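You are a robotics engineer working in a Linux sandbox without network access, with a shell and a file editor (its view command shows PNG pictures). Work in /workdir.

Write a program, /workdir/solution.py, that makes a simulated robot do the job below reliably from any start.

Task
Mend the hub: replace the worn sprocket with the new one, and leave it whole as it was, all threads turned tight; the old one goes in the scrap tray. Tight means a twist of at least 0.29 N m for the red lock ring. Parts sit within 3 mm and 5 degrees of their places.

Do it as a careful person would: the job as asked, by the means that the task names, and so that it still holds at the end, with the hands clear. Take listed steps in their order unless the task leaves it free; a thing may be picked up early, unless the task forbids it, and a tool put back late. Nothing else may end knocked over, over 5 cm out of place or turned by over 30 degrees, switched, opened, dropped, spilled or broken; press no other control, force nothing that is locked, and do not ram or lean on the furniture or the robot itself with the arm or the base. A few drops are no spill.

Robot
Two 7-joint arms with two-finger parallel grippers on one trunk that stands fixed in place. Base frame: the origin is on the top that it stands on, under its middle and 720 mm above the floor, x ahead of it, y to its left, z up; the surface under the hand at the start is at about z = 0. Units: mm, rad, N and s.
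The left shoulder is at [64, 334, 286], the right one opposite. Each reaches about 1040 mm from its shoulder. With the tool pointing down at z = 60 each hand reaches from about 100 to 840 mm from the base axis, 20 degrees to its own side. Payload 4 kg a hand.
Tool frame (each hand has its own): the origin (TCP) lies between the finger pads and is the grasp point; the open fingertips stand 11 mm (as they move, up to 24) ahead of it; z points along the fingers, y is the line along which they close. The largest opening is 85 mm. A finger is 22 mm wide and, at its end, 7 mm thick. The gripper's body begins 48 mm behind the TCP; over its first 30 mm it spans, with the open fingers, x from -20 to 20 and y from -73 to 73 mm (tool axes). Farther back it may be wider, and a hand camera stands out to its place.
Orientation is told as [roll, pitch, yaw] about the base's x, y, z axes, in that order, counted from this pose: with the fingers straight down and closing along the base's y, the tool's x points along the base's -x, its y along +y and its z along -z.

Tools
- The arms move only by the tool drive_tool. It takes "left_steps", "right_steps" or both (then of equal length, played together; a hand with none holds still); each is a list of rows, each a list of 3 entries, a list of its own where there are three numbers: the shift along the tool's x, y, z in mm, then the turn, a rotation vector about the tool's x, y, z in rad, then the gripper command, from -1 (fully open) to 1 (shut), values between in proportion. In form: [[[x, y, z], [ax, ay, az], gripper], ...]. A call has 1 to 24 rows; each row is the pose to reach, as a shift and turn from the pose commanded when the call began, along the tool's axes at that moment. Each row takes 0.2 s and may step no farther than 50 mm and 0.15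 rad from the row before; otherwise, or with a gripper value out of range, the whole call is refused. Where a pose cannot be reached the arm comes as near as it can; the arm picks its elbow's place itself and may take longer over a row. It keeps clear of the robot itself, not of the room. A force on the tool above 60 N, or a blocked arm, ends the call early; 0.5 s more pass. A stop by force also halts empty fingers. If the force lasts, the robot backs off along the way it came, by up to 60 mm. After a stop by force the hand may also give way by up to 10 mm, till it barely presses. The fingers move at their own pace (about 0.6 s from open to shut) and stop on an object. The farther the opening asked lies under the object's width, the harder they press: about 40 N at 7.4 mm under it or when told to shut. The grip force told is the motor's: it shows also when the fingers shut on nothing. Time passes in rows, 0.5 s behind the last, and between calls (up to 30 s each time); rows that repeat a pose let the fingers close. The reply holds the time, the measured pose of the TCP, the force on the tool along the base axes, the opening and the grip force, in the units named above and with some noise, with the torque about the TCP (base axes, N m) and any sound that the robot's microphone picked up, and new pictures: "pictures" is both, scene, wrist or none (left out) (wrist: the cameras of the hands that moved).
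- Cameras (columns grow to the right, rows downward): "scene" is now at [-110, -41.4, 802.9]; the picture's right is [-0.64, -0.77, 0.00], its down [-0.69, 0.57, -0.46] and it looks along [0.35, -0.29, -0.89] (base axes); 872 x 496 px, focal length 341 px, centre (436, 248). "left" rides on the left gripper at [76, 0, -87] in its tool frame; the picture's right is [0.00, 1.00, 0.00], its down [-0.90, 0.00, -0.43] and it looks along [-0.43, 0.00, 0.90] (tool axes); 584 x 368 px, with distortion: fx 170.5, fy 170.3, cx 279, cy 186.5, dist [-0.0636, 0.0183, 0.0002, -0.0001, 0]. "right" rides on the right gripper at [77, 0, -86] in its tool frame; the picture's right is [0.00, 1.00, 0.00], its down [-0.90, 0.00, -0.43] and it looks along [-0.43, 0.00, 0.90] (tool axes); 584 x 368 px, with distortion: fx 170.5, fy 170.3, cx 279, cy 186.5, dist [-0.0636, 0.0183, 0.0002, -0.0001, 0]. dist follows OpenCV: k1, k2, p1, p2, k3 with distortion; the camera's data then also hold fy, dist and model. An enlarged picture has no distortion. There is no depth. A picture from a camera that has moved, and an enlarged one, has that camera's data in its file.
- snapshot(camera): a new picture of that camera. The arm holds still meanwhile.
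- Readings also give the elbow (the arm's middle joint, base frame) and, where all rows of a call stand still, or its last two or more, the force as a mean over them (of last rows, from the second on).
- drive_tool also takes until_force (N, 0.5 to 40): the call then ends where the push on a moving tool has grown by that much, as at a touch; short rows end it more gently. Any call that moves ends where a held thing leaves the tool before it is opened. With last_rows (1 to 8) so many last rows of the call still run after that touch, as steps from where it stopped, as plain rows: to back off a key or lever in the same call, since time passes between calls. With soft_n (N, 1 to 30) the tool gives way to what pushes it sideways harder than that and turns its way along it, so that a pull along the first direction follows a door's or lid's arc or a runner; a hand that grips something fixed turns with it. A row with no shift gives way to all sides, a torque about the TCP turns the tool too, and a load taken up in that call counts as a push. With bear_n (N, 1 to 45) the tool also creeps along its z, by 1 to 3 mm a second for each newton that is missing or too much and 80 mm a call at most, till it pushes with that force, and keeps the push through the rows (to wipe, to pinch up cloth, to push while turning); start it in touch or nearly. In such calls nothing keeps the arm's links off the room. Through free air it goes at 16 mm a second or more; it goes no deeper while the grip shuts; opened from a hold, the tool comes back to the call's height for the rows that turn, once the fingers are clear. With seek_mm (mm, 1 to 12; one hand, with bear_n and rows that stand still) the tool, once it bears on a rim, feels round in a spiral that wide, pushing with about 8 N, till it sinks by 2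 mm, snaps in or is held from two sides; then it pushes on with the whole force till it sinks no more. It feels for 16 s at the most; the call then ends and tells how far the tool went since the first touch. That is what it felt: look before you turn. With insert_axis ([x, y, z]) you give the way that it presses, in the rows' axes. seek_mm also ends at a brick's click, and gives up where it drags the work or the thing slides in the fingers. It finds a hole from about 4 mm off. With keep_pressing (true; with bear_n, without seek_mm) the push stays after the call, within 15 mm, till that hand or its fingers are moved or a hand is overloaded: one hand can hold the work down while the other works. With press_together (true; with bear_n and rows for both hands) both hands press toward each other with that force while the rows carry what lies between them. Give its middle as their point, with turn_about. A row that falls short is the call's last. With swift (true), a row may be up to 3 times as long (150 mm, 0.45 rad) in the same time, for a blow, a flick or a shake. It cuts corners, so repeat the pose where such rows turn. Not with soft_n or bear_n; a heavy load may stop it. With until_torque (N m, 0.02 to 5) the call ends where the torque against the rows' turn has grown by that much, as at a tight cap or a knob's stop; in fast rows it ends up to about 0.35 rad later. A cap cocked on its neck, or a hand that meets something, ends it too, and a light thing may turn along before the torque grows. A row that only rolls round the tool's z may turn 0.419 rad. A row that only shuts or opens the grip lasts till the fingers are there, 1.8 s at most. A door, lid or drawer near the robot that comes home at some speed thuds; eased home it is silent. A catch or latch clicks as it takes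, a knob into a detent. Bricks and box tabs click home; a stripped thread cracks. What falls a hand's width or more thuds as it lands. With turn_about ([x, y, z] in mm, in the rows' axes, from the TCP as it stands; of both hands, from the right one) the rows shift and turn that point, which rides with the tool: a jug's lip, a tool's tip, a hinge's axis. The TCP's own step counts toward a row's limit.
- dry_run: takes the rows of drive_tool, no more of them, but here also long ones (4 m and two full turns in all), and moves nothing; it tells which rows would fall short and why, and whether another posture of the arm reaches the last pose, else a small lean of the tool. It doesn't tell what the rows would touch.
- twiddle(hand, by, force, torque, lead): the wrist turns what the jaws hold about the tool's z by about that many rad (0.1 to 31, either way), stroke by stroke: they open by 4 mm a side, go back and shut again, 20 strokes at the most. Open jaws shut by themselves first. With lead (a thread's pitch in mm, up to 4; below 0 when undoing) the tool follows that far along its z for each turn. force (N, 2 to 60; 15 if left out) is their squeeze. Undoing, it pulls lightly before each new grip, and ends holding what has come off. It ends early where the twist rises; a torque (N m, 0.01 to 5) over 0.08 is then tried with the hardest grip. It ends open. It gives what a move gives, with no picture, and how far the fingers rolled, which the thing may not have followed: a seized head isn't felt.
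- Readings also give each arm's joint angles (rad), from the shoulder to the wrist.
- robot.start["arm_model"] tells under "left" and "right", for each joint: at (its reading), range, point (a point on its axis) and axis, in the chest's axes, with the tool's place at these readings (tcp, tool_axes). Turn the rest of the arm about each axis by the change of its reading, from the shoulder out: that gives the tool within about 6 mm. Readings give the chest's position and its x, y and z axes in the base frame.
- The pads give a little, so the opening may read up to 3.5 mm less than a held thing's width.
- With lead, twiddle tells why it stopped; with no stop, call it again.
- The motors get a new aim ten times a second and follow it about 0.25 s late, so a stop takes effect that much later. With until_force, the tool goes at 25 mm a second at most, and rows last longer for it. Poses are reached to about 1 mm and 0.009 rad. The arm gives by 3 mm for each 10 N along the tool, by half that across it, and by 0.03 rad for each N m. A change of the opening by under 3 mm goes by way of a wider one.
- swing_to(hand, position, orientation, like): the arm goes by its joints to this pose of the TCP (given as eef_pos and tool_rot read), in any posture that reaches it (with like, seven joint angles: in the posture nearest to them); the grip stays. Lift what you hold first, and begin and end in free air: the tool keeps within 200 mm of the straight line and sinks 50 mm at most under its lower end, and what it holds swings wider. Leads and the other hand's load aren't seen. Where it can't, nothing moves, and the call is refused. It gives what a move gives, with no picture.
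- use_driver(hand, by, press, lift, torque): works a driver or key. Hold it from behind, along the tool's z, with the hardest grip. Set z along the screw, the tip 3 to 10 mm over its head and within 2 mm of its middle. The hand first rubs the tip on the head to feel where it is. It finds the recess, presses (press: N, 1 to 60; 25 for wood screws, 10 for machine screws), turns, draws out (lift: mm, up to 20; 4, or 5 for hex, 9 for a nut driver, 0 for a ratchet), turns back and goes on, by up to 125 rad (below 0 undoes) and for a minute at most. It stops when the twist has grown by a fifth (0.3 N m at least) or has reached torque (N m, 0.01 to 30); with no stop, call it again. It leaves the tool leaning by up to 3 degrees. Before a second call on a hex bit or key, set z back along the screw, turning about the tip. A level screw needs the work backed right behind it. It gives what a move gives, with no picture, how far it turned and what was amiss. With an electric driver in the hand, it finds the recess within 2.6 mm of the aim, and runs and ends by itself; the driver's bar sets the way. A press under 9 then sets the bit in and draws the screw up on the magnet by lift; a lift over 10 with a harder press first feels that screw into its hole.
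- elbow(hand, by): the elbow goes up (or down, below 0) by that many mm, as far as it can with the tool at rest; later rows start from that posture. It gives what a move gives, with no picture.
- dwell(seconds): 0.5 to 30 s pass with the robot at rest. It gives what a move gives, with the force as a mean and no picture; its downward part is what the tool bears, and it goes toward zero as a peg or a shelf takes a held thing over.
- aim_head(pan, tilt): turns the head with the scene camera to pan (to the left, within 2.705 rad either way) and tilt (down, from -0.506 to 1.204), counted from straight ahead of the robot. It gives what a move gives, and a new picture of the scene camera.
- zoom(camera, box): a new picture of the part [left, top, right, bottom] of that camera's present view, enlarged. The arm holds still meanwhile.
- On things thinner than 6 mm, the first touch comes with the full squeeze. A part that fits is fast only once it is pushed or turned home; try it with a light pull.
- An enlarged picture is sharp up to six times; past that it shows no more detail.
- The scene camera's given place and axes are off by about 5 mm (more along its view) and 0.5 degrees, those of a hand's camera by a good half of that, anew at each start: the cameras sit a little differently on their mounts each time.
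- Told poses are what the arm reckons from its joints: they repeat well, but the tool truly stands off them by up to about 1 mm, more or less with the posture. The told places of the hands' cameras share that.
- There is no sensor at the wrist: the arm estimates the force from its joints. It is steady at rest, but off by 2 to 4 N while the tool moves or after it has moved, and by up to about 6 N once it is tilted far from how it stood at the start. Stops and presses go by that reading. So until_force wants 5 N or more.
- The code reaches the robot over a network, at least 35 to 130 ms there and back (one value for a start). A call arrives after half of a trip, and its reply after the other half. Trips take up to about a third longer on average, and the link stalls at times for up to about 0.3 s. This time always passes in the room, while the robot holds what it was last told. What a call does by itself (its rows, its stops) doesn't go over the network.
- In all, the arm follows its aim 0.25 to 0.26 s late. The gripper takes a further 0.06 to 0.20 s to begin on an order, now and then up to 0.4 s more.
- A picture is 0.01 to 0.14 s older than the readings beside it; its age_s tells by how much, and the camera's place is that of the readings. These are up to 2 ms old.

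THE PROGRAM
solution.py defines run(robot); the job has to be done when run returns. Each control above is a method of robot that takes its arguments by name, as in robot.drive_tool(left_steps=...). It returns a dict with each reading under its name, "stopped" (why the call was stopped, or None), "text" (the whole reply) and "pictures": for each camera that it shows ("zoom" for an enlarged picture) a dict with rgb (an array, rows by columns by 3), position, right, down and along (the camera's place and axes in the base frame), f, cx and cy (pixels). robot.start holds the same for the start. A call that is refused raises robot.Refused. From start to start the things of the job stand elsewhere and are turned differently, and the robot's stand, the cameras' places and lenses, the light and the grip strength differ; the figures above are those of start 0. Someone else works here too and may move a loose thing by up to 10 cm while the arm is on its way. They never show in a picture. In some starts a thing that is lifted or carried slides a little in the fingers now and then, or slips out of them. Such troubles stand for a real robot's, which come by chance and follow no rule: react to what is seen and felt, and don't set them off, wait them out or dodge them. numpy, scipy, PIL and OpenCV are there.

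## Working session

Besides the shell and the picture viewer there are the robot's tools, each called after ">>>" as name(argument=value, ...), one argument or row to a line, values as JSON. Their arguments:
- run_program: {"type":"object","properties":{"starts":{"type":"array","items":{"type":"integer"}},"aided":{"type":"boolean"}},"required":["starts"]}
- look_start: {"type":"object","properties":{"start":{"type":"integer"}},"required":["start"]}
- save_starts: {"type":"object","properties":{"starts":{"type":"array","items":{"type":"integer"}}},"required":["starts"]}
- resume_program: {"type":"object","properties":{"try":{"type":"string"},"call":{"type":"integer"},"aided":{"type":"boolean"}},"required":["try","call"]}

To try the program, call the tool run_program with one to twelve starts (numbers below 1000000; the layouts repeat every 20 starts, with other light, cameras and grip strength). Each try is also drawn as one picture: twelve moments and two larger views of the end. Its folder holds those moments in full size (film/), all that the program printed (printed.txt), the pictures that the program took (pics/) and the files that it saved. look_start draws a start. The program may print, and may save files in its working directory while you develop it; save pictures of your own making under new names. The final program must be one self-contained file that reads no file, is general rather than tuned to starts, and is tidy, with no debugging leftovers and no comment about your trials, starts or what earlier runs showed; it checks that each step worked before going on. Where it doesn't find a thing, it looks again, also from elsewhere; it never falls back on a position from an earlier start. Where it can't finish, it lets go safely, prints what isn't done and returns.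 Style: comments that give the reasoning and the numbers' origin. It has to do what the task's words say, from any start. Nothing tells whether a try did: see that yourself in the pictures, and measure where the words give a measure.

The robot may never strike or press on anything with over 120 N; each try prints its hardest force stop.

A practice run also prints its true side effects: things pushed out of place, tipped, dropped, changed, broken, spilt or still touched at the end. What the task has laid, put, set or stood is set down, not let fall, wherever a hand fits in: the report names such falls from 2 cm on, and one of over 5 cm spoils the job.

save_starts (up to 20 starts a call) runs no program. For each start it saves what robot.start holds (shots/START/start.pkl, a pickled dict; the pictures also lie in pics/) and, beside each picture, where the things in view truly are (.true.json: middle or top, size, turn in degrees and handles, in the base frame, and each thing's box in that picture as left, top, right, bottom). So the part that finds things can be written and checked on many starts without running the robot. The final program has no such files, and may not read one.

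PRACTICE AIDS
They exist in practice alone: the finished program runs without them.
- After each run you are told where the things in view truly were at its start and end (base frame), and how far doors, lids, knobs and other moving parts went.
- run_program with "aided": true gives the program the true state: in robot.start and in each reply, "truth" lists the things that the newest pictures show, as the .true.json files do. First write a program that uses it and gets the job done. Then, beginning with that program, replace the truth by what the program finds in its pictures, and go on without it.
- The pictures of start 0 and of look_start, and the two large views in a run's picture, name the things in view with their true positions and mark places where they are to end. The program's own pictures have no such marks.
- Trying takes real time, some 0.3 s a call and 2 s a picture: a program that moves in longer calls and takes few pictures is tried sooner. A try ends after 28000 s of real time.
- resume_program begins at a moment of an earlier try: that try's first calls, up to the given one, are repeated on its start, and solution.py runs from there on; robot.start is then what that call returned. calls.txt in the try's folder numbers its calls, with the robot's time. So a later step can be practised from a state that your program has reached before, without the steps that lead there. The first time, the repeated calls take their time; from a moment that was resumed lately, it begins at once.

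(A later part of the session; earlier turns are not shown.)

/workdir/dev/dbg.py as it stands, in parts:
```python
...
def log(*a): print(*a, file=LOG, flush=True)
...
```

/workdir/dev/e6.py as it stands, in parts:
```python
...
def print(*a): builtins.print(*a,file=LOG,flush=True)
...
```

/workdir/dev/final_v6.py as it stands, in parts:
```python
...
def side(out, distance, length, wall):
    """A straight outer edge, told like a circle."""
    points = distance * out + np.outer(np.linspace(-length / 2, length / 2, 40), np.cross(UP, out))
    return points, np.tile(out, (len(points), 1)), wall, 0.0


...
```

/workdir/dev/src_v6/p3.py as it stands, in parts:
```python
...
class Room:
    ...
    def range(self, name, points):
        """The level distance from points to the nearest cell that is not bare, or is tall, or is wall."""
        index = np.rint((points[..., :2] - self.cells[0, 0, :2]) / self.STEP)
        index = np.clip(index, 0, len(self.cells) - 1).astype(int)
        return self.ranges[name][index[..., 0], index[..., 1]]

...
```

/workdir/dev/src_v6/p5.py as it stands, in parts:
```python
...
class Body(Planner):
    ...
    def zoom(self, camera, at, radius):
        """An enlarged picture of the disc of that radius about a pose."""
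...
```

```bash
cd /workdir/runs; sed -n 105,113p 038_start645/calls.txt; grep -B9 -m1 'left the tool' 038_start645/log.txt | cut -c1-200; grep -h 'load worn' 03[1-8]*/log.txt | awk 'NR%2==1' | cut -c1-140 | head -40; cat ../dev/e7.py | head -40
cat > /workdir/solution.py <<'E'
import numpy as np
from scipy.spatial.transform import Rotation
DOWN = np.diag([-1.0, 1.0, -1.0])
def run(robot):
    h='right'; s=robot.start
    R=Rotation.from_euler('xyz',s[h+'_tool_rot']).as_matrix()@DOWN
    print(s[h+'_eef_pos'],s[h+'_force'],s[h+'_gripper_width'])
    up=(R.T@[0,0,1.0])
    for n in range(14):
        r=robot.drive_tool(right_steps=[[list(map(float,up*2.5)),[0,0,0],1]],pictures='wrist')
        t=[t for t in r['truth'] if 'worn' in t['name']]
        print(n,r[h+'_eef_pos'],r[h+'_tool_rot'],'F',r[h+'_force'],'T',r[h+'_wrist_torque'],r[h+'_gripper_width'],round(r[h+'_joint angles'][2],2),[(x.get('centre'),x.get('tilt'),x.get('yaw')) for x in t],r['stopped'])
        robot.zoom(camera=h,box=[200,40,360,180])
E
```

```text
105 217.8 s zoom
106 218.9 s drive_tool
107 218.9 s zoom
108 220.0 s drive_tool
109 221.2 s drive_tool
110 223.1 s drive_tool
111 223.2 s dry_run
112 225.7 s drive_tool
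113 227.3 s drive_tool
   #106 218.9 drive 2 r [268.5, 327.9, 107.0] [-0.002, 0.522, -2.361] F [1.9, 0.8, -1.1] Tz -0.06 w 79.2 0.1   
   #107 zoom right
  fit worn sprocket [288.2 346.6  62.5] yaw 45.0 tilt [ 0.2 -0.2] share 0.79 rival 0.34
measure right worn sprocket [288.2 346.6  62. ] yaw 45.0 tilt [0. 0.] 
   #108 220.0 drive 2 r [268.6, 327.0, 84.2] [-0.001, 0.522, -2.36] F [0.8, 0.8, -1.4] Tz 0.0 w 79.2 0.0   
   #109 221.2 drive 3 r [267.9, 327.4, 76.8] [-0.004, 0.522, -2.361] F [1.3, 0.3, -0.5] Tz 0.02 w 79.2 0.0   
   #110 223.1 drive 2 r [270.7, 328.0, 79.6] [0.0, 0.525, -2.361] F [3.0, 2.1, 1.4] Tz 0.05 w 68.0 28.6   
width worn sprocket 68.0
way tray [147.  158.9   8. ] yaw 80.0 tilt [0. 0.] 0.5560493704058104
   #112 225.7 drive 9 r [268.9, 328.8, 120.3] [0.002, 0.527, -2.358] F [0.2, -0.5, -1.7] Tz -0.06 w 0.0 21.5 [ 1.02  0.95 -0.74  1.38  1.27  0.9  -1.42] stopped in row 9 (right hand): the held thing l
load worn sprocket [ 259.6 -100.4   99.9] yaw 30.0 tilt [-3.5  2.1] slid [ 0.12 -0.39 -1.93 -3.42 -1.89 -0.01] 
load worn sprocket [600.9 140.4 102. ] yaw -0.7 tilt [ 0.1 -0.7] slid [ 0.23  0.59  0.05  0.52 -0.   -0.38] 
load worn sprocket [ 208.7 -150.7  101.7] yaw 29.5 tilt [-0.6  1.1] slid [-0.01 -0.5  -0.7  -1.09 -0.33 -0.26] 
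load worn sprocket [208.6  51.3 101.9] yaw 29.9 tilt [-1.   0.4] slid [ 0.08  0.71  0.09 -1.06 -0.79 -0.1 ] 
load worn sprocket [260.2  -0.2 100.8] yaw 30.3 tilt [0.8 0.9] slid [-0.51  0.13 -0.45 -0.05  1.01  0.05] 
load worn sprocket [290.9 348.6  97.8] yaw 45.1 tilt [7.4 7. ] slid [-0.17 -0.03 -4.52  0.39 10.64 -0.15] 
load worn sprocket [599.8 138.3 101.1] yaw -0.3 tilt [0.4 0. ] slid [ 0.35 -0.31 -0.37 -0.32  0.3  -0.15] 
load worn sprocket [500.4  91.3  98.7] yaw 0.1 tilt [-8.2  0.1] slid [ 0.91  0.73 -3.94 -0.01 -8.22  0.28] 
load worn sprocket [ 259.6 -100.3  102.3] yaw 29.6 tilt [0.  0.4] slid [-0.   -0.84 -0.01 -0.14  0.08 -0.07] 
load worn sprocket [550.5  90.1 102.5] yaw -0.0 tilt [ 0.  -0.2] slid [ 0.34  0.52  0.02  0.13  0.04 -0.  ] 
load worn sprocket [ 257.7 -101.1  100.7] yaw 30.7 tilt [ 0.3 -1.3] slid [-0.2  -0.11 -0.71  1.11 -0.51  0.62] 
load worn sprocket [259.2 -99.3 100.1] yaw 30.1 tilt [-0.1 -5. ] slid [ 0.32 -0.11 -2.2   4.41 -2.62  0.14] 
load worn sprocket [549.  140.  101.8] yaw -0.6 tilt [0.6 1.9] slid [ 0.05  0.1  -0.23 -1.67  0.62 -0.15] 
load worn sprocket [600.6  89.9 102. ] yaw 0.1 tilt [0.1 0.5] slid [ 0.03 -0.21 -0.02 -0.31  0.21  0.39] 
load worn sprocket [ 208.4 -149.2   99.8] yaw 29.5 tilt [-3.6 -1.7] slid [ 0.81 -0.09 -1.83 -0.06 -3.97 -0.22] 
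load worn sprocket [552.1 138.3 101.7] yaw 0.1 tilt [-0.3 -0.6] slid [ 0.42 -0.21 -0.08  0.35 -0.23  0.13] 
load worn sprocket [601.5  92.6 102.2] yaw 0.7 tilt [0.3 0.6] slid [ 0.81 -0.02 -0.28 -0.89  0.72  0.15] 
load worn sprocket [603.5 141.5  99.5] yaw 0.2 tilt [ 3.8 -5.5] slid [ 0.77  0.09 -2.01  5.64  3.78 -0.06] 
load worn sprocket [210.4 -51.  102.6] yaw 29.1 tilt [-0.7 -0.2] slid [ 0.11  0.15 -0.16 -0.14 -0.54 -0.5 ] 
load worn sprocket [ 260.1 -100.8   98.9] yaw 29.6 tilt [-6.2 -3.3] slid [ 0.39 -0.36 -2.95  0.02 -6.83 -0.24] 
load worn sprocket [ 210.  -150.3  102.4] yaw 29.7 tilt [-0.3  0.2] slid [ 0.1  -0.44  0.34 -0.21 -0.08  0.27] 
load worn sprocket [599.5 302.3  44.5] yaw 20.4 tilt [-0.2 -0.4] slid [-0.1  -0.56  0.11  0.24 -0.29  0.07] 
load worn sprocket [301.3 259.3  45.7] yaw 40.1 tilt [-1.7 -1.9] slid [-0.43  0.31  0.76  0.25 -2.37  0.02] 
load worn sprocket [ 237.  -375.5   45.8] yaw 60.0 tilt [-1.3 -1.9] slid [ 0.08  0.21  1.86 -0.07 -2.24 -0.  ] 
load worn sprocket [ 234.3 -178.2   45.1] yaw 39.7 tilt [-1.8  0.2] slid [ 0.09 -0.12  1.18 -1.38 -1.11  0.06] 
load worn sprocket [ 287.  -232.8   42.1] yaw -19.9 tilt [ 2.9 -2.9] slid [ 0.87 -0.95 -1.17  1.68  3.46 -0.05] 
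load worn sprocket [149.7 157.2  47.2] yaw 80.0 tilt [-1.9  3. ] slid [ 0.24  0.92  2.32 -2.39  2.46  0.03] 
load worn sprocket [ 240.3 -375.3   47.7] yaw 39.9 tilt [0.2 0.6] slid [ 0.3  -0.22  3.9  -0.6   0.3  -0.  ] 
load worn sprocket [316.9 110.1  46. ] yaw -59.6 tilt [-2.1  0.8] slid [-0.31  0.88  2.33  1.37 -1.48  0.1 ] 
load worn sprocket [ 291.1 -331.1   45.2] yaw 20.6 tilt [-1.  -1.7] slid [ 0.12  0.2   1.39  1.32 -1.26  0.12] 
load worn sprocket [ 284.4 -327.7   45.9] yaw 20.2 tilt [-0.4 -1.6] slid [ 0.29  0.07  1.49  1.58 -0.94  0.01] 
load worn sprocket [368.1  62.3  45.9] yaw -20.0 tilt [0.  2.2] slid [-0.64 -0.49  1.62 -2.1  -0.53 -0.09] 
load worn sprocket [369.6 110.4  46.5] yaw -39.7 tilt [-0.2  1.6] slid [ 0.48  0.7   2.86 -0.96 -0.76  0.08] 
load worn sprocket [ 237.  -277.3   45.9] yaw 120.0 tilt [-1.1 -3.1] slid [-0.23 -0.94  1.89 -2.64 -2.07 -0.09] 
load worn sprocket [ 289.4 -327.3   46.8] yaw 39.7 tilt [-2.  -1.8] slid [ 0.22 -0.04  2.87  0.31 -2.5  -0.05] 
load worn sprocket [317.2 110.1  46.5] yaw -60.0 tilt [-1.8  2. ] slid [-0.11  0.95  1.6   0.73 -2.55  0.11] 
load worn sprocket [ 289.5 -329.8   44. ] yaw 20.2 tilt [-0.4 -1.6] slid [ 0.07  0.29  1.03  1.17 -0.78 -0.06] 
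load worn sprocket [367.6  62.5  41.2] yaw -20.1 tilt [4.1 3.4] slid [-0.4  -0.35 -2.32 -4.62  2.64 -0.01] 
load worn sprocket [369.1 110.4  45.6] yaw -39.8 tilt [0.4 1.5] slid [ 0.34  0.97  2.19 -1.49 -0.89  0.1 ] 
load worn sprocket [ 235.7 -278.5   46.8] yaw 119.7 tilt [-1.1 -2.3] slid [-0.51 -0.99  2.64 -2.32 -1.75  0.03] 
def run(robot):
    b=Bot(robot)
    tg={}
    for k in SH:
        p,R=b.pose(k); v=p-SH[k]; v[2]=0
        q=SH[k]+unit(v)*260; q[2]=480; tg[k]=(q,R)
    b.move(tg,step=50)
    r=b.call('snapshot',camera='scene')
    out={'survey':r,'state':{k:v for k,v in b.s.items() if k!='pictures'},'start':{k:v for k,v in robot.start.items() if k!='pictures'},'zoom':{}}
    T={t['name']:t for t in robot.start['truth'] if 'centre' in t}
    pic=r['pictures']['scene']
    for n in ('black chain guard','new sprocket'):
        if n in T:
            u,v=project(pic,np.array([T[n]['centre']],float))[0]
            out['zoom'][n]=b.call('zoom',camera='scene',box=[float(u-88),float(v-50),float(u+88),float(v+50)])['pictures']['zoom']
    pickle.dump(out,open('survey.pkl','wb'))
```

>>> resume_program(
  try="038_start645",
  call=110,
  aided=true,
)

```text
start 645: the program ran to its end; ended at 236 s after 28 calls; force stops 0; side effects: none; picture: runs/039_start645/film.png
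truly, at the start (base frame, mm): new sprocket middle [374.0, 547.0, 21.0], turned -156.0 degrees; black chain guard middle [290.0, 347.0, 67.0], turned -135.0 degrees; red lock ring middle [290.0, 347.0, 79.0], turned -135.0 degrees; worn sprocket middle [290.0, 347.0, 60.0], turned -135.0 degrees; scrap tray top [148.0, 163.0, 4.0], turned -135.0 degrees; sprocket rest middle [374.0, 547.0, 10.0], turned -156.0 degrees; leaflet middle [539.0, 255.0, 133.0], turned -134.0 degrees; scrap tray middle [148.0, 163.0, 13.0], turned -135.0 degrees
truly, at the end (base frame, mm): new sprocket middle [374.0, 547.0, 21.0], turned -156.0 degrees; black chain guard middle [642.0, 692.0, 5.0], turned -40.0 degrees; red lock ring middle [482.0, 712.0, 8.0], turned -66.0 degrees; worn sprocket middle [290.0, 346.0, 60.0], turned -135.0 degrees; scrap tray top [148.0, 163.0, 4.0], turned -135.0 degrees; scrap tray middle [148.0, 163.0, 13.0], turned -135.0 degrees; sprocket rest middle [374.0, 547.0, 10.0], turned -156.0 degrees; leaflet middle [539.0, 255.0, 133.0], turned -134.0 degrees
[270.8, 328.0, 79.9] [3.0, 2.1, 1.4] 68.0
0 [270.8, 328.0, 80.0] [0.004, 0.523, -2.36] F [3.6, 3.7, -2.6] T [0.16, -0.12, 0.08] 68.0 -0.7 [([289.0, 346.0, 60.0], 0, -135.0)] None
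1 [270.8, 327.9, 81.1] [0.005, 0.523, -2.36] F [4.4, 3.9, -3.9] T [0.12, 0.0, 0.15] 68.0 -0.7 [([290.0, 346.0, 61.0], 1, -135.0)] None
2 [271.2, 328.1, 83.3] [0.005, 0.523, -2.36] F [4.0, 3.8, -3.9] T [0.12, -0.1, 0.16] 68.0 -0.7 [([290.0, 346.0, 62.0], 3, -135.0)] None
3 [271.2, 328.3, 86.1] [0.004, 0.523, -2.362] F [4.2, 3.8, -3.1] T [0.0, -0.13, 0.12] 68.0 -0.71 [([290.0, 346.0, 64.0], 5, -135.0)] None
4 [271.5, 328.3, 88.8] [0.003, 0.522, -2.362] F [4.0, 4.4, -3.3] T [-0.11, -0.21, 0.02] 68.0 -0.71 [([290.0, 346.0, 65.0], 7, -135.0)] None
5 [271.6, 328.7, 91.5] [0.004, 0.525, -2.363] F [5.5, 6.1, -4.0] T [0.03, -0.04, 0.11] 68.0 -0.71 [([290.0, 347.0, 67.0], 10, -135.0)] None
6 [271.7, 329.1, 93.9] [0.004, 0.525, -2.363] F [4.6, 6.2, -4.7] T [0.04, -0.2, 0.05] 68.0 -0.71 [([290.0, 347.0, 68.0], 12, -135.0)] None
7 [272.1, 329.4, 95.5] [0.004, 0.525, -2.363] F [5.0, 6.7, -4.8] T [-0.01, -0.12, 0.09] 68.0 -0.71 [([290.0, 347.0, 69.0], 13, -135.0)] None
8 [272.5, 329.6, 97.0] [0.004, 0.525, -2.362] F [5.9, 9.0, -8.2] T [0.14, -0.25, 0.13] 68.0 -0.72 [([290.0, 347.0, 70.0], 14, -135.0)] None
9 [272.7, 329.9, 98.4] [0.007, 0.525, -2.361] F [6.8, 10.0, -9.9] T [0.13, -0.25, 0.17] 68.0 -0.72 [([290.0, 347.0, 71.0], 15, -135.0)] None
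10 [272.6, 330.2, 99.5] [0.005, 0.525, -2.359] F [6.5, 11.3, -11.4] T [0.05, -0.29, 0.15] 68.0 -0.72 [([290.0, 347.0, 72.0], 16, -135.0)] None
11 [272.7, 330.3, 100.8] [0.005, 0.527, -2.362] F [7.6, 14.0, -12.4] T [0.13, -0.24, 0.04] 68.0 -0.72 [([291.0, 347.0, 72.0], 17, -135.0)] None
12 [272.8, 330.5, 102.0] [0.005, 0.527, -2.36] F [8.7, 15.1, -14.9] T [0.22, -0.17, 0.07] 68.0 -0.72 [([291.0, 348.0, 73.0], 18, -135.0)] None
13 [266.8, 329.1, 116.2] [0.0, 0.525, -2.36] F [0.6, 0.5, -1.4] T [0.15, -0.04, -0.07] 0.0 -0.73 [([290.0, 346.0, 60.0], 0, -135.0)] stopped in row 1 (right hand): the held thing left the tool; the commanded pose is now the measured one
```

```bash
cd /workdir/dev; cp final_v6.py ../solution.py; cat > t30.py <<'E'
import re,glob,sys,numpy as np
from scipy.spatial.transform import Rotation
DOWN=np.diag([-1.,1,-1])
def parse(l):
    m=re.match(r'   #\d+ \S+ drive (\d+) (\w) \[([^\]]*)\] \[([^\]]*)\] F \[([^\]]*)\].* w (\S+) (\S+)',l)
    f=lambda s:np.array(s.split(','),float)
    return f(m[3]),Rotation.from_euler('xyz',f(m[4])).as_matrix()@DOWN,f(m[5]),float(m[7]),m[2]
rows={}
for f in sorted(sum([glob.glob('/workdir/runs/%s_*/log.txt'%n) for n in sys.argv[1:]],[])):
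    L=open(f).read().split('\n')
    for i,l in enumerate(L):
        if l.startswith('width') and 'ring' not in l and i+2<len(L) and L[i+1].startswith('way'):
            part=' '.join(l.split()[1:3])
            try: p0,R,F0,_,h=parse(L[i-2]); p1,_,F1,g,_=parse(L[i-1])
            except Exception: continue
            far=R[:,2]*[1,1,0]; far/=np.linalg.norm(far); side=np.cross([0,0,1],far)
            nxt=L[i+2]; t=ts=np.nan
            for k in range(i+2,min(i+7,len(L))):
                mm=re.match(r'load .* tilt \[([^\]]*)\]',L[k])
                if mm: v=np.array(mm[1].split(),float); t=v@far[:2]; ts=v@side[:2]; break
            if 'left the tool' in nxt or 'force on the tool' in nxt: t=20
            rows.setdefault((part,'hub' if p1[2]>65 else 'low'),[]).append([(p1-p0)@far,(p1-p0)@side,(p1-p0)[2],(F1-F0)@far,(F1-F0)@side,g,t,ts])
np.set_printoptions(precision=2,suppress=True,linewidth=200)
for k,v in sorted(rows.items()):
    v=np.array(v); print(k,len(v)); print('  mean',np.nanmean(v,0),'\n  sd  ',np.nanstd(v,0))
    if k==('worn sprocket','hub'):
        for name,m in (('ok',np.abs(v[:,6])<2),('mid',(np.abs(v[:,6])>=2)&(v[:,6]<20)),('lost',v[:,6]==20)):
            print('   ',name,m.sum(),np.nanmean(v[m],0),np.nanstd(v[m],0))
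        print(np.sort(v[:,6]).round(0))
E
python3 t30.py 024 025 026 031 032 034 035 038 2>/dev/null
```

```text
('chain guard', 'hub') 97
  mean [ 0.38  0.04  1.49  0.65 -0.42 33.19  1.18 -0.06] 
  sd   [0.8  0.66 0.5  1.37 1.7  4.8  4.03 0.31]
('chain guard', 'low') 114
  mean [-0.03  0.2   1.4   0.08 -0.19 33.57  1.44 -0.07] 
  sd   [0.3  0.41 0.59 0.73 0.9  4.81 4.81 0.28]
('new sprocket', 'hub') 2
  mean [-0.38  0.    1.   -0.03 -0.6  32.95 -3.6   0.64] 
  sd   [0.27 0.28 0.6  0.45 0.12 1.65 0.29 0.53]
('new sprocket', 'low') 102
  mean [ 0.1   0.1   1.66  0.13 -0.07 33.53  0.9   0.04] 
  sd   [0.37 0.33 0.61 0.91 0.97 5.02 4.52 1.22]
('worn sprocket', 'hub') 123
  mean [ 0.86 -0.09  1.87  1.24  0.02 32.69  7.6   0.07] 
  sd   [0.83 0.76 0.59 1.45 1.62 4.64 8.11 0.81]
    ok 57 [ 0.55 -0.09  1.72  0.89 -0.17 33.61  0.64  0.14] [0.66 0.76 0.53 1.26 1.83 4.96 0.64 0.99]
    mid 36 [ 0.85 -0.1   1.89  1.14  0.14 32.76  8.62 -0.04] [0.81 0.79 0.45 1.6  1.47 4.63 4.53 0.32]
    lost 29 [ 1.46 -0.08  2.16  1.97  0.33 30.83 20.     nan] [0.82 0.72 0.73 1.3  1.22 3.32 0.    nan]
[-2. -1. -0.  0.  0.  0.  0.  0.  0.  0.  0.  0.  0.  0.  0.  0.  0.  0.  0.  0.  0.  0.  0.  0.  0.  1.  1.  1.  1.  1.  1.  1.  1.  1.  1.  1.  1.  1.  1.  1.  1.  1.  1.  1.  1.  1.  1.  1.  1.
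  2.  2.  2.  2.  2.  2.  2.  2.  2.  2.  2.  3.  4.  4.  5.  5.  5.  5.  6.  6.  7.  7.  7.  7.  7.  7.  7.  8.  8.  8. 10. 10. 10. 11. 11. 11. 12. 13. 13. 15. 16. 17. 18. 19. 20. 20. 20. 20. 20.
 20. 20. 20. 20. 20. 20. 20. 20. 20. 20. 20. 20. 20. 20. 20. 20. 20. 20. 20. 20. 20. 20. 20. 20. nan]
('worn sprocket', 'low') 4
  mean [-0.19  0.19  0.97  0.5   0.3  34.77  0.71 -0.42] 
  sd   [0.25 0.26 0.54 0.51 0.12 5.49 1.51 0.83]
```

```bash
cd /workdir; ls; ls dev dev/src; wc -l dev/src/*; ls runs | tail -30
```

```text
dev
pics
runs
shots
solution.py
start0
dev:
a1.py
build.sh
dbg.py
dragt.py
drop.py
e1.py
e2.py
e3.py
e4.py
e5.py
e6.py
e7.py
ed.py
final_v2.py
final_v5.py
final_v6.py
flip.py
g.py
k0.py
k1.py
keep.py
kin.py
lib.py
lint.py
mk.sh
mounts.pkl
new_v6.py
src
src_v1
src_v2
src_v3
src_v4
src_v5
src_v6
sum.sh
t1.py
t10.py
t11.py
t12.py
t13.py
t14.py
t15.py
t16.py
t17.py
t18.py
t19.py
t2.py
t20.py
t21.py
t22.py
t23.py
t24.py
t25.py
t26.py
t27.py
t28.py
t29.py
t3.py
t30.py
t3f.py
t4.py
t5.py
t6.py
t7.py
t8.py
t9.py
u.py
view.py
x1.py
x2.py
x3.py

dev/src:
p1.py
p2.py
p3.py
p4.py
p5.py
p6.py
  156 dev/src/p1.py
  198 dev/src/p2.py
  155 dev/src/p3.py
  232 dev/src/p4.py
  232 dev/src/p5.py
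  427 dev/src/p6.py
 1400 total
036_start407
036_start408
036_start409
036_start410
036_start411
037_start412
037_start413
037_start414
037_start415
037_start416
037_start417
037_start418
037_start419
037_start425
037_start444
037_start463
037_start486
038_start425
038_start445
038_start465
038_start485
038_start505
038_start525
038_start545
038_start565
038_start585
038_start605
038_start625
038_start645
039_start645
```

```bash
cd /workdir/dev/src; cat p1*.py p2*.py
```

```text
"""Mend the hub: ring off, guard off, worn sprocket to the tray, new sprocket on, guard on, ring tight.

The head camera finds the parts and the free room; the hand cameras measure each part just before it is
gripped, while it is held and after it is let go. Units are mm, rad, N and N m. A pose is a 4 x 4 matrix
in the base frame, and the bench top is z = 0.
"""
import contextlib
import copy
import itertools
import math

import cv2
import numpy as np
from scipy import ndimage
from scipy.spatial.transform import Rotation


class Trouble(Exception):
    """A step did not work, for the reason given."""


class Lost(Trouble):
    """A part is not where it was last seen."""

    def __init__(self, part):
        super().__init__(f"the {part.name} is not in sight")
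        self.part = part


# ---------------------------------------------------------------------------------------------- geometry

UP = np.array([0.0, 0.0, 1.0])
SIXTH = math.pi / 3


def turn(vector):
    return Rotation.from_rotvec(vector).as_matrix()


def pose(position=(0, 0, 0), axes=np.eye(3)):
    matrix = np.eye(4)
    matrix[:3, :3], matrix[:3, 3] = axes, position
    return matrix


def level(xy, z, yaw=0.0):
    return pose((xy[0], xy[1], z), turn(yaw * UP))


def nudge(move):
    """The pose that shifts by the first three numbers and turns by the rotation vector of the last three."""
    return pose(move[:3], turn(move[3:]))


def six(matrix):
    """The six numbers of which nudge makes this pose."""
    return np.r_[matrix[:3, 3], Rotation.from_matrix(matrix[:3, :3]).as_rotvec()]


def raised(matrix, by):
    return pose(by * UP) @ matrix


def apply(matrix, points):
    """Points moved by a pose, or a list of points moved by each of many poses."""
    shift = matrix[:3, 3] if matrix.ndim == 2 else matrix[..., None, :3, 3]
    return points @ np.swapaxes(matrix[..., :3, :3], -1, -2) + shift


def inverse(matrix):
    return np.linalg.inv(matrix)


def yaw_of(matrix):
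    return math.atan2(matrix[1, 0], matrix[0, 0])


def tilt_of(matrix):
    return math.acos(min(1.0, abs(matrix[2, 2])))


def wrap(angle, period=2 * math.pi):
    return (angle + period / 2) % period - period / 2


def apart(a, b):
    """The distance between two poses, seen from above."""
    return float(np.linalg.norm(a[:2, 3] - b[:2, 3]))


def around(count, start=0.0):
    """Horizontal unit vectors, evenly spread."""
    angles = start + np.arange(count) * 2 * math.pi / count
    return np.column_stack([np.cos(angles), np.sin(angles), np.zeros(count)])


# ------------------------------------------------------------------------------------------------- parts

def circle(middle, radius, wall):
    """The edge of a hole (radius above 0) or a rim (below 0): points, normals, wall height, curvature."""
    out = around(max(12, int(min(abs(radius), 40) * 3.5)))
    return np.asarray(middle) + abs(radius) * out, -np.sign(radius) * out, wall, max(1 / radius, 0.0)


def side(out, distance, length, wall):
    """A straight outer edge, told like a circle."""
    points = distance * out + np.outer(np.linspace(-length / 2, length / 2, 40), np.cross(UP, out))
    return points, np.tile(out, (len(points), 1)), wall, 0.0


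class Part:
    """A flat part as the cameras see it. Its origin is the middle of its top; normals point off the material."""

    def __init__(self, name, radius, height, edges, face, period=0.0):
        self.name, self.radius, self.height = name, radius, height
        self.face = face        # points on the top, for its colour
        self.period = period    # the turn after which it looks the same; 0 for a round part
        self.points, self.normals = (np.vstack([edge[i] for edge in edges]) for i in (0, 1))
        self.walls, self.bends = (np.concatenate([np.full(len(edge[0]), edge[i]) for edge in edges])
                                  for i in (2, 3))

    def outline(self, eye):
        """The points and normals of the edges that show from eye (part frame).

        A wall that faces away shows its upper edge. One that faces the eye shows its lower edge, unless the
        near side of a narrow hole hides that, and its upper edge too where the two lie 2.5 mm apart.
        """
        ray = eye - self.points
        slant = ray[:, :2] * (self.walls / (ray[:, 2] + self.walls))[:, None]
        facing = (slant * self.normals[:, :2]).sum(1)
        lower = (facing > 0) & ((slant ** 2).sum(1) * self.bends < 1.6 * facing)
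        upper = (facing <= 0) | (facing > 2.5)
        return (np.vstack([self.points[upper], (self.points - np.outer(self.walls, UP))[lower]]),
                np.vstack([self.normals[upper], self.normals[lower]]))


def plate(name, radius, height, sheet, hole_circle, hole, rim):
    """Six big holes (the first on the x axis), six pin holes between them, and the bore."""
    edges = [circle((0, 0, 0), 20.35, height)] + ([circle((0, 0, 0), -radius, sheet)] if rim else [])
    edges += [circle(hole_circle * out, hole, sheet) for out in around(6)]
    edges += [circle(31.0 * out, 4.4, height) for out in around(6, SIXTH / 2)]
    face = np.vstack([28 * around(6), 45 * around(6, SIXTH / 2), 60 * around(6, SIXTH / 2)])
    part = Part(name, radius, height, edges, face, SIXTH)
    part.hole_circle, part.hole = hole_circle, hole
    return part


# Sizes as measured on the parts. A sprocket's teeth make no circle, so only its holes are fitted.
GUARD = plate("chain guard", 82.0, 9.0, 3.0, 56.0, 12.5, rim=True)
WORN = plate("worn sprocket", 73.5, 4.0, 4.0, 52.1, 11.0, rim=False)
NEW = plate("new sprocket", 73.5, 4.0, 4.0, 52.1, 11.0, rim=False)
RING = Part("lock ring", 28.0, 16.0, [circle((0, 0, 0), -27.55, 16.0), circle((0, 0, 0), 18.4, 0.0)],
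            22.5 * around(12))
AXLE = Part("axle", 18.0, 10.0, [circle((0, 0, 0), -18.0, 10.0)], 8 * around(6))
TRAY = Part("scrap tray", 135.0, 25.0, [side(out, 100.0, 170.0, 25.0) for out in around(4)],
            np.vstack([side(out, 93.0, 170.0, 0.0)[0] for out in around(4)]), math.pi / 2)


# ------------------------------------------------------------------------------------------------ vision

class View:
    """A picture with its camera; mount corrects the camera's told pose, in the camera's own axes."""

    def __init__(self, picture, mount=np.eye(4)):
        axes = np.column_stack([picture[key] for key in ("right", "down", "along")])
        self.told = pose(picture["position"], Rotation.from_matrix(axes).as_matrix())
        self.pose = self.told @ mount
        self.focal = np.array([picture["f"], picture.get("fy") or picture["f"]])
        self.centre = np.array([picture["cx"], picture["cy"]])
        self.radial = picture["dist"][:2] if picture.get("dist") is not None else (0.0, 0.0)
        self.size = np.array(picture["rgb"].shape[1::-1])
        self.rgb = cv2.GaussianBlur(np.asarray(picture["rgb"], np.float32), (0, 0), 0.7)

    def pixels(self, local):
        """Pixel places of points given in the camera's axes; what lies behind it falls outside."""
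        flat = local[..., :2] / np.maximum(local[..., 2:], 1.0)
        r2 = np.minimum((flat ** 2).sum(-1, keepdims=True), 4.0)
        spots = flat * (1 + r2 * (self.radial[0] + r2 * self.radial[1])) * self.focal + self.centre
        return np.where(local[..., 2:] > 1.0, spots, -1.0)

    def project(self, points):
        return self.pixels(apply(inverse(self.pose), points))

    def inside(self, spots):
        return ((spots > 2) & (spots < self.size - 2)).all(-1)

    def sample(self, image, spots):
        spots = np.clip(spots, -2, 2000).astype(np.float32) - 0.5
        return cv2.remap(image, spots, None, cv2.INTER_LINEAR, borderMode=cv2.BORDER_REPLICATE)

    def reds(self):
        """The same view with red things white and all else black (gold reaches 0.2 here, red starts at 0.35)."""
        redness = (self.rgb[..., :1] - self.rgb[..., 1:2]) / (self.rgb.sum(-1, keepdims=True) + 10)
        other = copy.copy(self)
        other.rgb = cv2.GaussianBlur(np.repeat(np.clip((redness - 0.22) * 10, 0, 1) * 200, 3, -1), (0, 0), 1.0)
        return other


def grid(half, step):
    """Points of a square about the origin; the first index runs along x, the second along y."""
    ticks = np.arange(-half, half + step / 2, step)
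    x, y = np.meshgrid(ticks, ticks, indexing="ij")
    return np.stack([x, y, np.zeros_like(x)], -1)


def search(view, part, planes, half, step, count=1):
    """The likeliest poses of a part whose top lies in the xy plane of one of some poses, within half of its origin.

    The picture is laid flat on each plane, and the directions of its edges are matched with the part's.
    Angles are doubled, so it does not matter which side of an edge is the brighter.
    """
    view = view.reds() if part in (RING, TRAY) and step >= 2 else view
    reach = int(part.radius / step) + 2
    points = grid(half + reach * step, step)
    yaws = np.arange(0, part.period, math.radians(5)) if part.period else [0.0]
    kernels = np.zeros((len(yaws), 2 * reach + 1, 2 * reach + 1), complex)
    for kernel, yaw in zip(kernels, yaws):
        cells = np.rint(part.points @ turn(yaw * UP).T / step).astype(int)[:, :2] + reach
        np.add.at(kernel, tuple(cells.T), ((part.normals @ [1, 1j, 0]) * np.exp(1j * yaw)) ** 2)
    peaks = []
    for plane in planes:
        spots = view.project(apply(plane, points))
        # In logarithms an edge is as strong in shadow as in light; the offset keeps dark grain down.
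        flat = cv2.GaussianBlur(np.log(view.sample(view.rgb, spots) + 25), (0, 0), 0.7)
        gx, gy = np.gradient(flat, axis=(0, 1))
        field = ((gx + 1j * gy) ** 2).sum(-1) / ((gx ** 2 + gy ** 2).sum(-1) + 0.03 ** 2) * view.inside(spots)
        scores = np.array([sum(cv2.filter2D(np.float32(take(field)), -1, np.float32(take(kernel)))
                               for take in (np.real, np.imag)) for kernel in kernels])[:, reach:-reach, reach:-reach]
        best = scores.max(0)
        cells = np.argwhere(best == ndimage.maximum_filter(best, reach))
        for i, j in cells[np.argsort(-best[tuple(cells.T)], kind="stable")[:count]]:
            peaks.append((best[i, j], plane @ level(points[i + reach, j + reach], 0, yaws[scores[:, i, j].argmax()])))
    return [at for _, at in sorted(peaks, key=lambda peak: -peak[0])[:count]]


def find_edges(view, part, at, reach):
    """Looks across the expected outline, reach px either way, for the strongest edge.

    Gives the outline's points (part frame), the edges' pixels, the normals there, and a weight each.
    """
    points, normals = part.outline(apply(inverse(at), view.pose[:3, 3]))
    spots = view.project(apply(at, points))
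    along = view.project(apply(at, points + 0.5 * np.cross(UP, normals))) - spots
    across = along[:, ::-1] * [1, -1] / np.maximum(np.linalg.norm(along, axis=1, keepdims=True), 1e-9)
    offsets = np.arange(-reach - 1, reach + 1.25, 0.5)
    profile = view.sample(view.rgb, spots[:, None] + offsets[:, None] * across[:, None])
    change = profile[:, 2:] - profile[:, :-2]
    slope = np.linalg.norm(change, axis=-1)
    strength = np.linalg.norm(change / (profile[:, 1:-1] + 25), axis=-1)[:, 1:-1]
    crest = (slope[:, 1:-1] >= slope[:, 2:]) & (slope[:, 1:-1] > slope[:, :-2])
    merit = crest * np.minimum(strength, 0.3) * np.exp(-(offsets[2:-2] / reach) ** 2)
    rows, k = np.arange(len(points)), merit.argmax(1)
    before, peak, after = (slope[rows, k + i] for i in range(3))
    offset = offsets[k + 2] + 0.25 * np.clip((before - after) / (before - 2 * peak + after - 1e-6), -1, 1)
    # A change of 3 % a pixel is the grain of the picture; from 8 % on it is a plain edge.
    weight = np.clip(((crest * strength)[rows, k] - 0.03) / 0.05, 0, 1) * view.inside(spots)
    return points, spots + offset[:, None] * across, across, weight


def misfit(view, camera, at, edges):
    points, spots, across, weight = edges
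    return ((view.pixels(apply(inverse(camera) @ at, points)) - spots) * across).sum(1) * weight


def solve(errors, doubts, scale):
    """Gauss-Newton from zero. Errors well over scale count for little; doubts say how far each unknown may be off."""
    doubts = np.asarray(doubts, float)
    x = np.zeros(len(doubts))
    base = errors(x)
    slopes = np.column_stack([(errors(step) - base) * 100 for step in np.diag(doubts / 100)])
    for _ in range(12):
        weights = 1 / (1 + ((base + slopes @ x) / scale) ** 2) ** 2
        x = np.linalg.solve(slopes.T * weights @ slopes + np.eye(len(x)), -slopes.T * weights @ base)
    return x * doubts


ALL, SLIDE, SHIFT = (0, 1, 2, 3, 4, 5), (0, 1, 5), (0, 1, 2)
SEEN = 0.33     # of a part's outline; fingers hide some of a true one, and chance gives a false one about 0.2
NEAR = 4.5      # the most that a part's height is off by, as a hand's camera sees it from close by


def fit(view, part, at, free=ALL, doubt=4.0):
    """Refines a pose that is right within doubt mm; free lists the freedoms (of x, y, z and turns about them).

    Gives the pose and the share of the outline that lies on an edge of the picture.
    """
    view = view.reds() if part is TRAY else view
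    axes = np.eye(6)[[i for i in free if i != 5 or part.period]]
    px_per_mm = view.focal[0] / np.linalg.norm(at[:3, 3] - view.pose[:3, 3])
    for reach in np.ceil(np.geomspace(max(doubt * px_per_mm, 2), 1.99, 7)):
        edges = find_edges(view, part, at, reach)
        at = at @ nudge(solve(lambda x: misfit(view, view.pose, at @ nudge(x @ axes), edges),
                              axes @ [5, 5, 5, 0.1, 0.1, 0.1], reach / 2) @ axes)
    edges = find_edges(view, part, at, 3.0)
    on_edge = np.abs(misfit(view, view.pose, at, edges)) < 1.0 * edges[3]
    return at, float((edges[3] * on_edge).mean())


def aligned(at, like, part):
    """Of the poses that look the same as at, the one that is turned most like the given one."""
    offset = yaw_of(inverse(at) @ like)
    return at @ level((0, 0), 0, offset - wrap(offset, part.period) if part.period else offset)


def at_height(view, at, top):
    """The level pose at a height that lies on the same line of sight as at."""
    ray = at[:3, 3] - view.pose[:3, 3]
    return level(at[:3, 3] + ray * (top - at[2, 3]) / ray[2], top, yaw_of(at))


def has_colour(view, part, at):
    """Tells the parts apart where their shapes do not: (R - B) / (R + B) is 0.7 on gold and 0.2 on brown."""
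    red, green, blue = view.sample(view.rgb, view.project(apply(at, part.face))[None])[0].T + 1
    if part in (RING, TRAY):    # the hand and its load may hide more than half of these
        return np.mean(red - green > 0.2 * (red + green + blue)) > 0.3
    return (np.median((red - blue) / (red + blue)) > 0.45) == (part is NEW)


def recognise(view, part, guesses):
    """The best of the fits from some guesses, or None if the picture does not show the part there."""
    fits = [fit(view, part, guess, SLIDE if part is TRAY else ALL) for guess in guesses]
    if part is RING:    # a circle looks much the same at two tilts, so it is also fitted from lying level
        levels = [fit(view, part, level(at[:2, 3], at[2, 3], yaw_of(at)), SHIFT)[0] for at, _ in fits]
        fits += [fit(view, part, at, ALL, 1.0) for at in levels]
        # A groove in its underside can pass for the rim, which makes it seem to lie inside the bench.
        for n, (at, _) in enumerate(fits):
            if at[2, 3] < part.height - NEAR:
                fits[n] = fit(view, part, fit(view, part, at_height(view, at, part.height), SLIDE)[0], ALL, 1.0)
    at, share = max(((at, share * has_colour(view, part, at)) for at, share in fits), key=lambda found: found[1])
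    # Guard and worn sprocket are both dark, and each one's holes fit the other's fairly well.
    rival = {GUARD: WORN, WORN: GUARD}.get(part)
    log('  fit', part.name, show(at), 'share %.2f' % share, 'rival %.2f' % (fit(view, rival, at, ALL, 8.0)[1] if rival else 0))  #DBG
    if share < (0.25 if part is TRAY else SEEN) or rival and fit(view, rival, at, ALL, 8.0)[1] > share:
        return None
    return at


def fit_mount(views, part, fits, at):
    """The camera's true pose on its mount and a level part's place, from views at several rolls of the hand.

    An error of the mount turns with the hand and the part does not, which tells the two apart;
    the part's known height gives the error along the view.
    """
    edges = [find_edges(view, part, aligned(found, at, part), 2.0) for view, found in zip(views, fits)]
    mount, slide = np.eye(4), np.eye(6)[list(SLIDE)]

    def errors(x):
        return np.concatenate([misfit(view, view.told @ mount @ nudge(x[:6]), at @ nudge(x[6:] @ slide), seen)
                               for view, seen in zip(views, edges)])

    for scale in (30.0, 3.0, 1.0):
        x = solve(errors, [3, 3, 3, 0.003, 0.003, 0.001, 20, 20, 0.1], scale)
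        mount, at = mount @ nudge(x[:6]), at @ nudge(x[6:] @ slide)
    return mount, at
```

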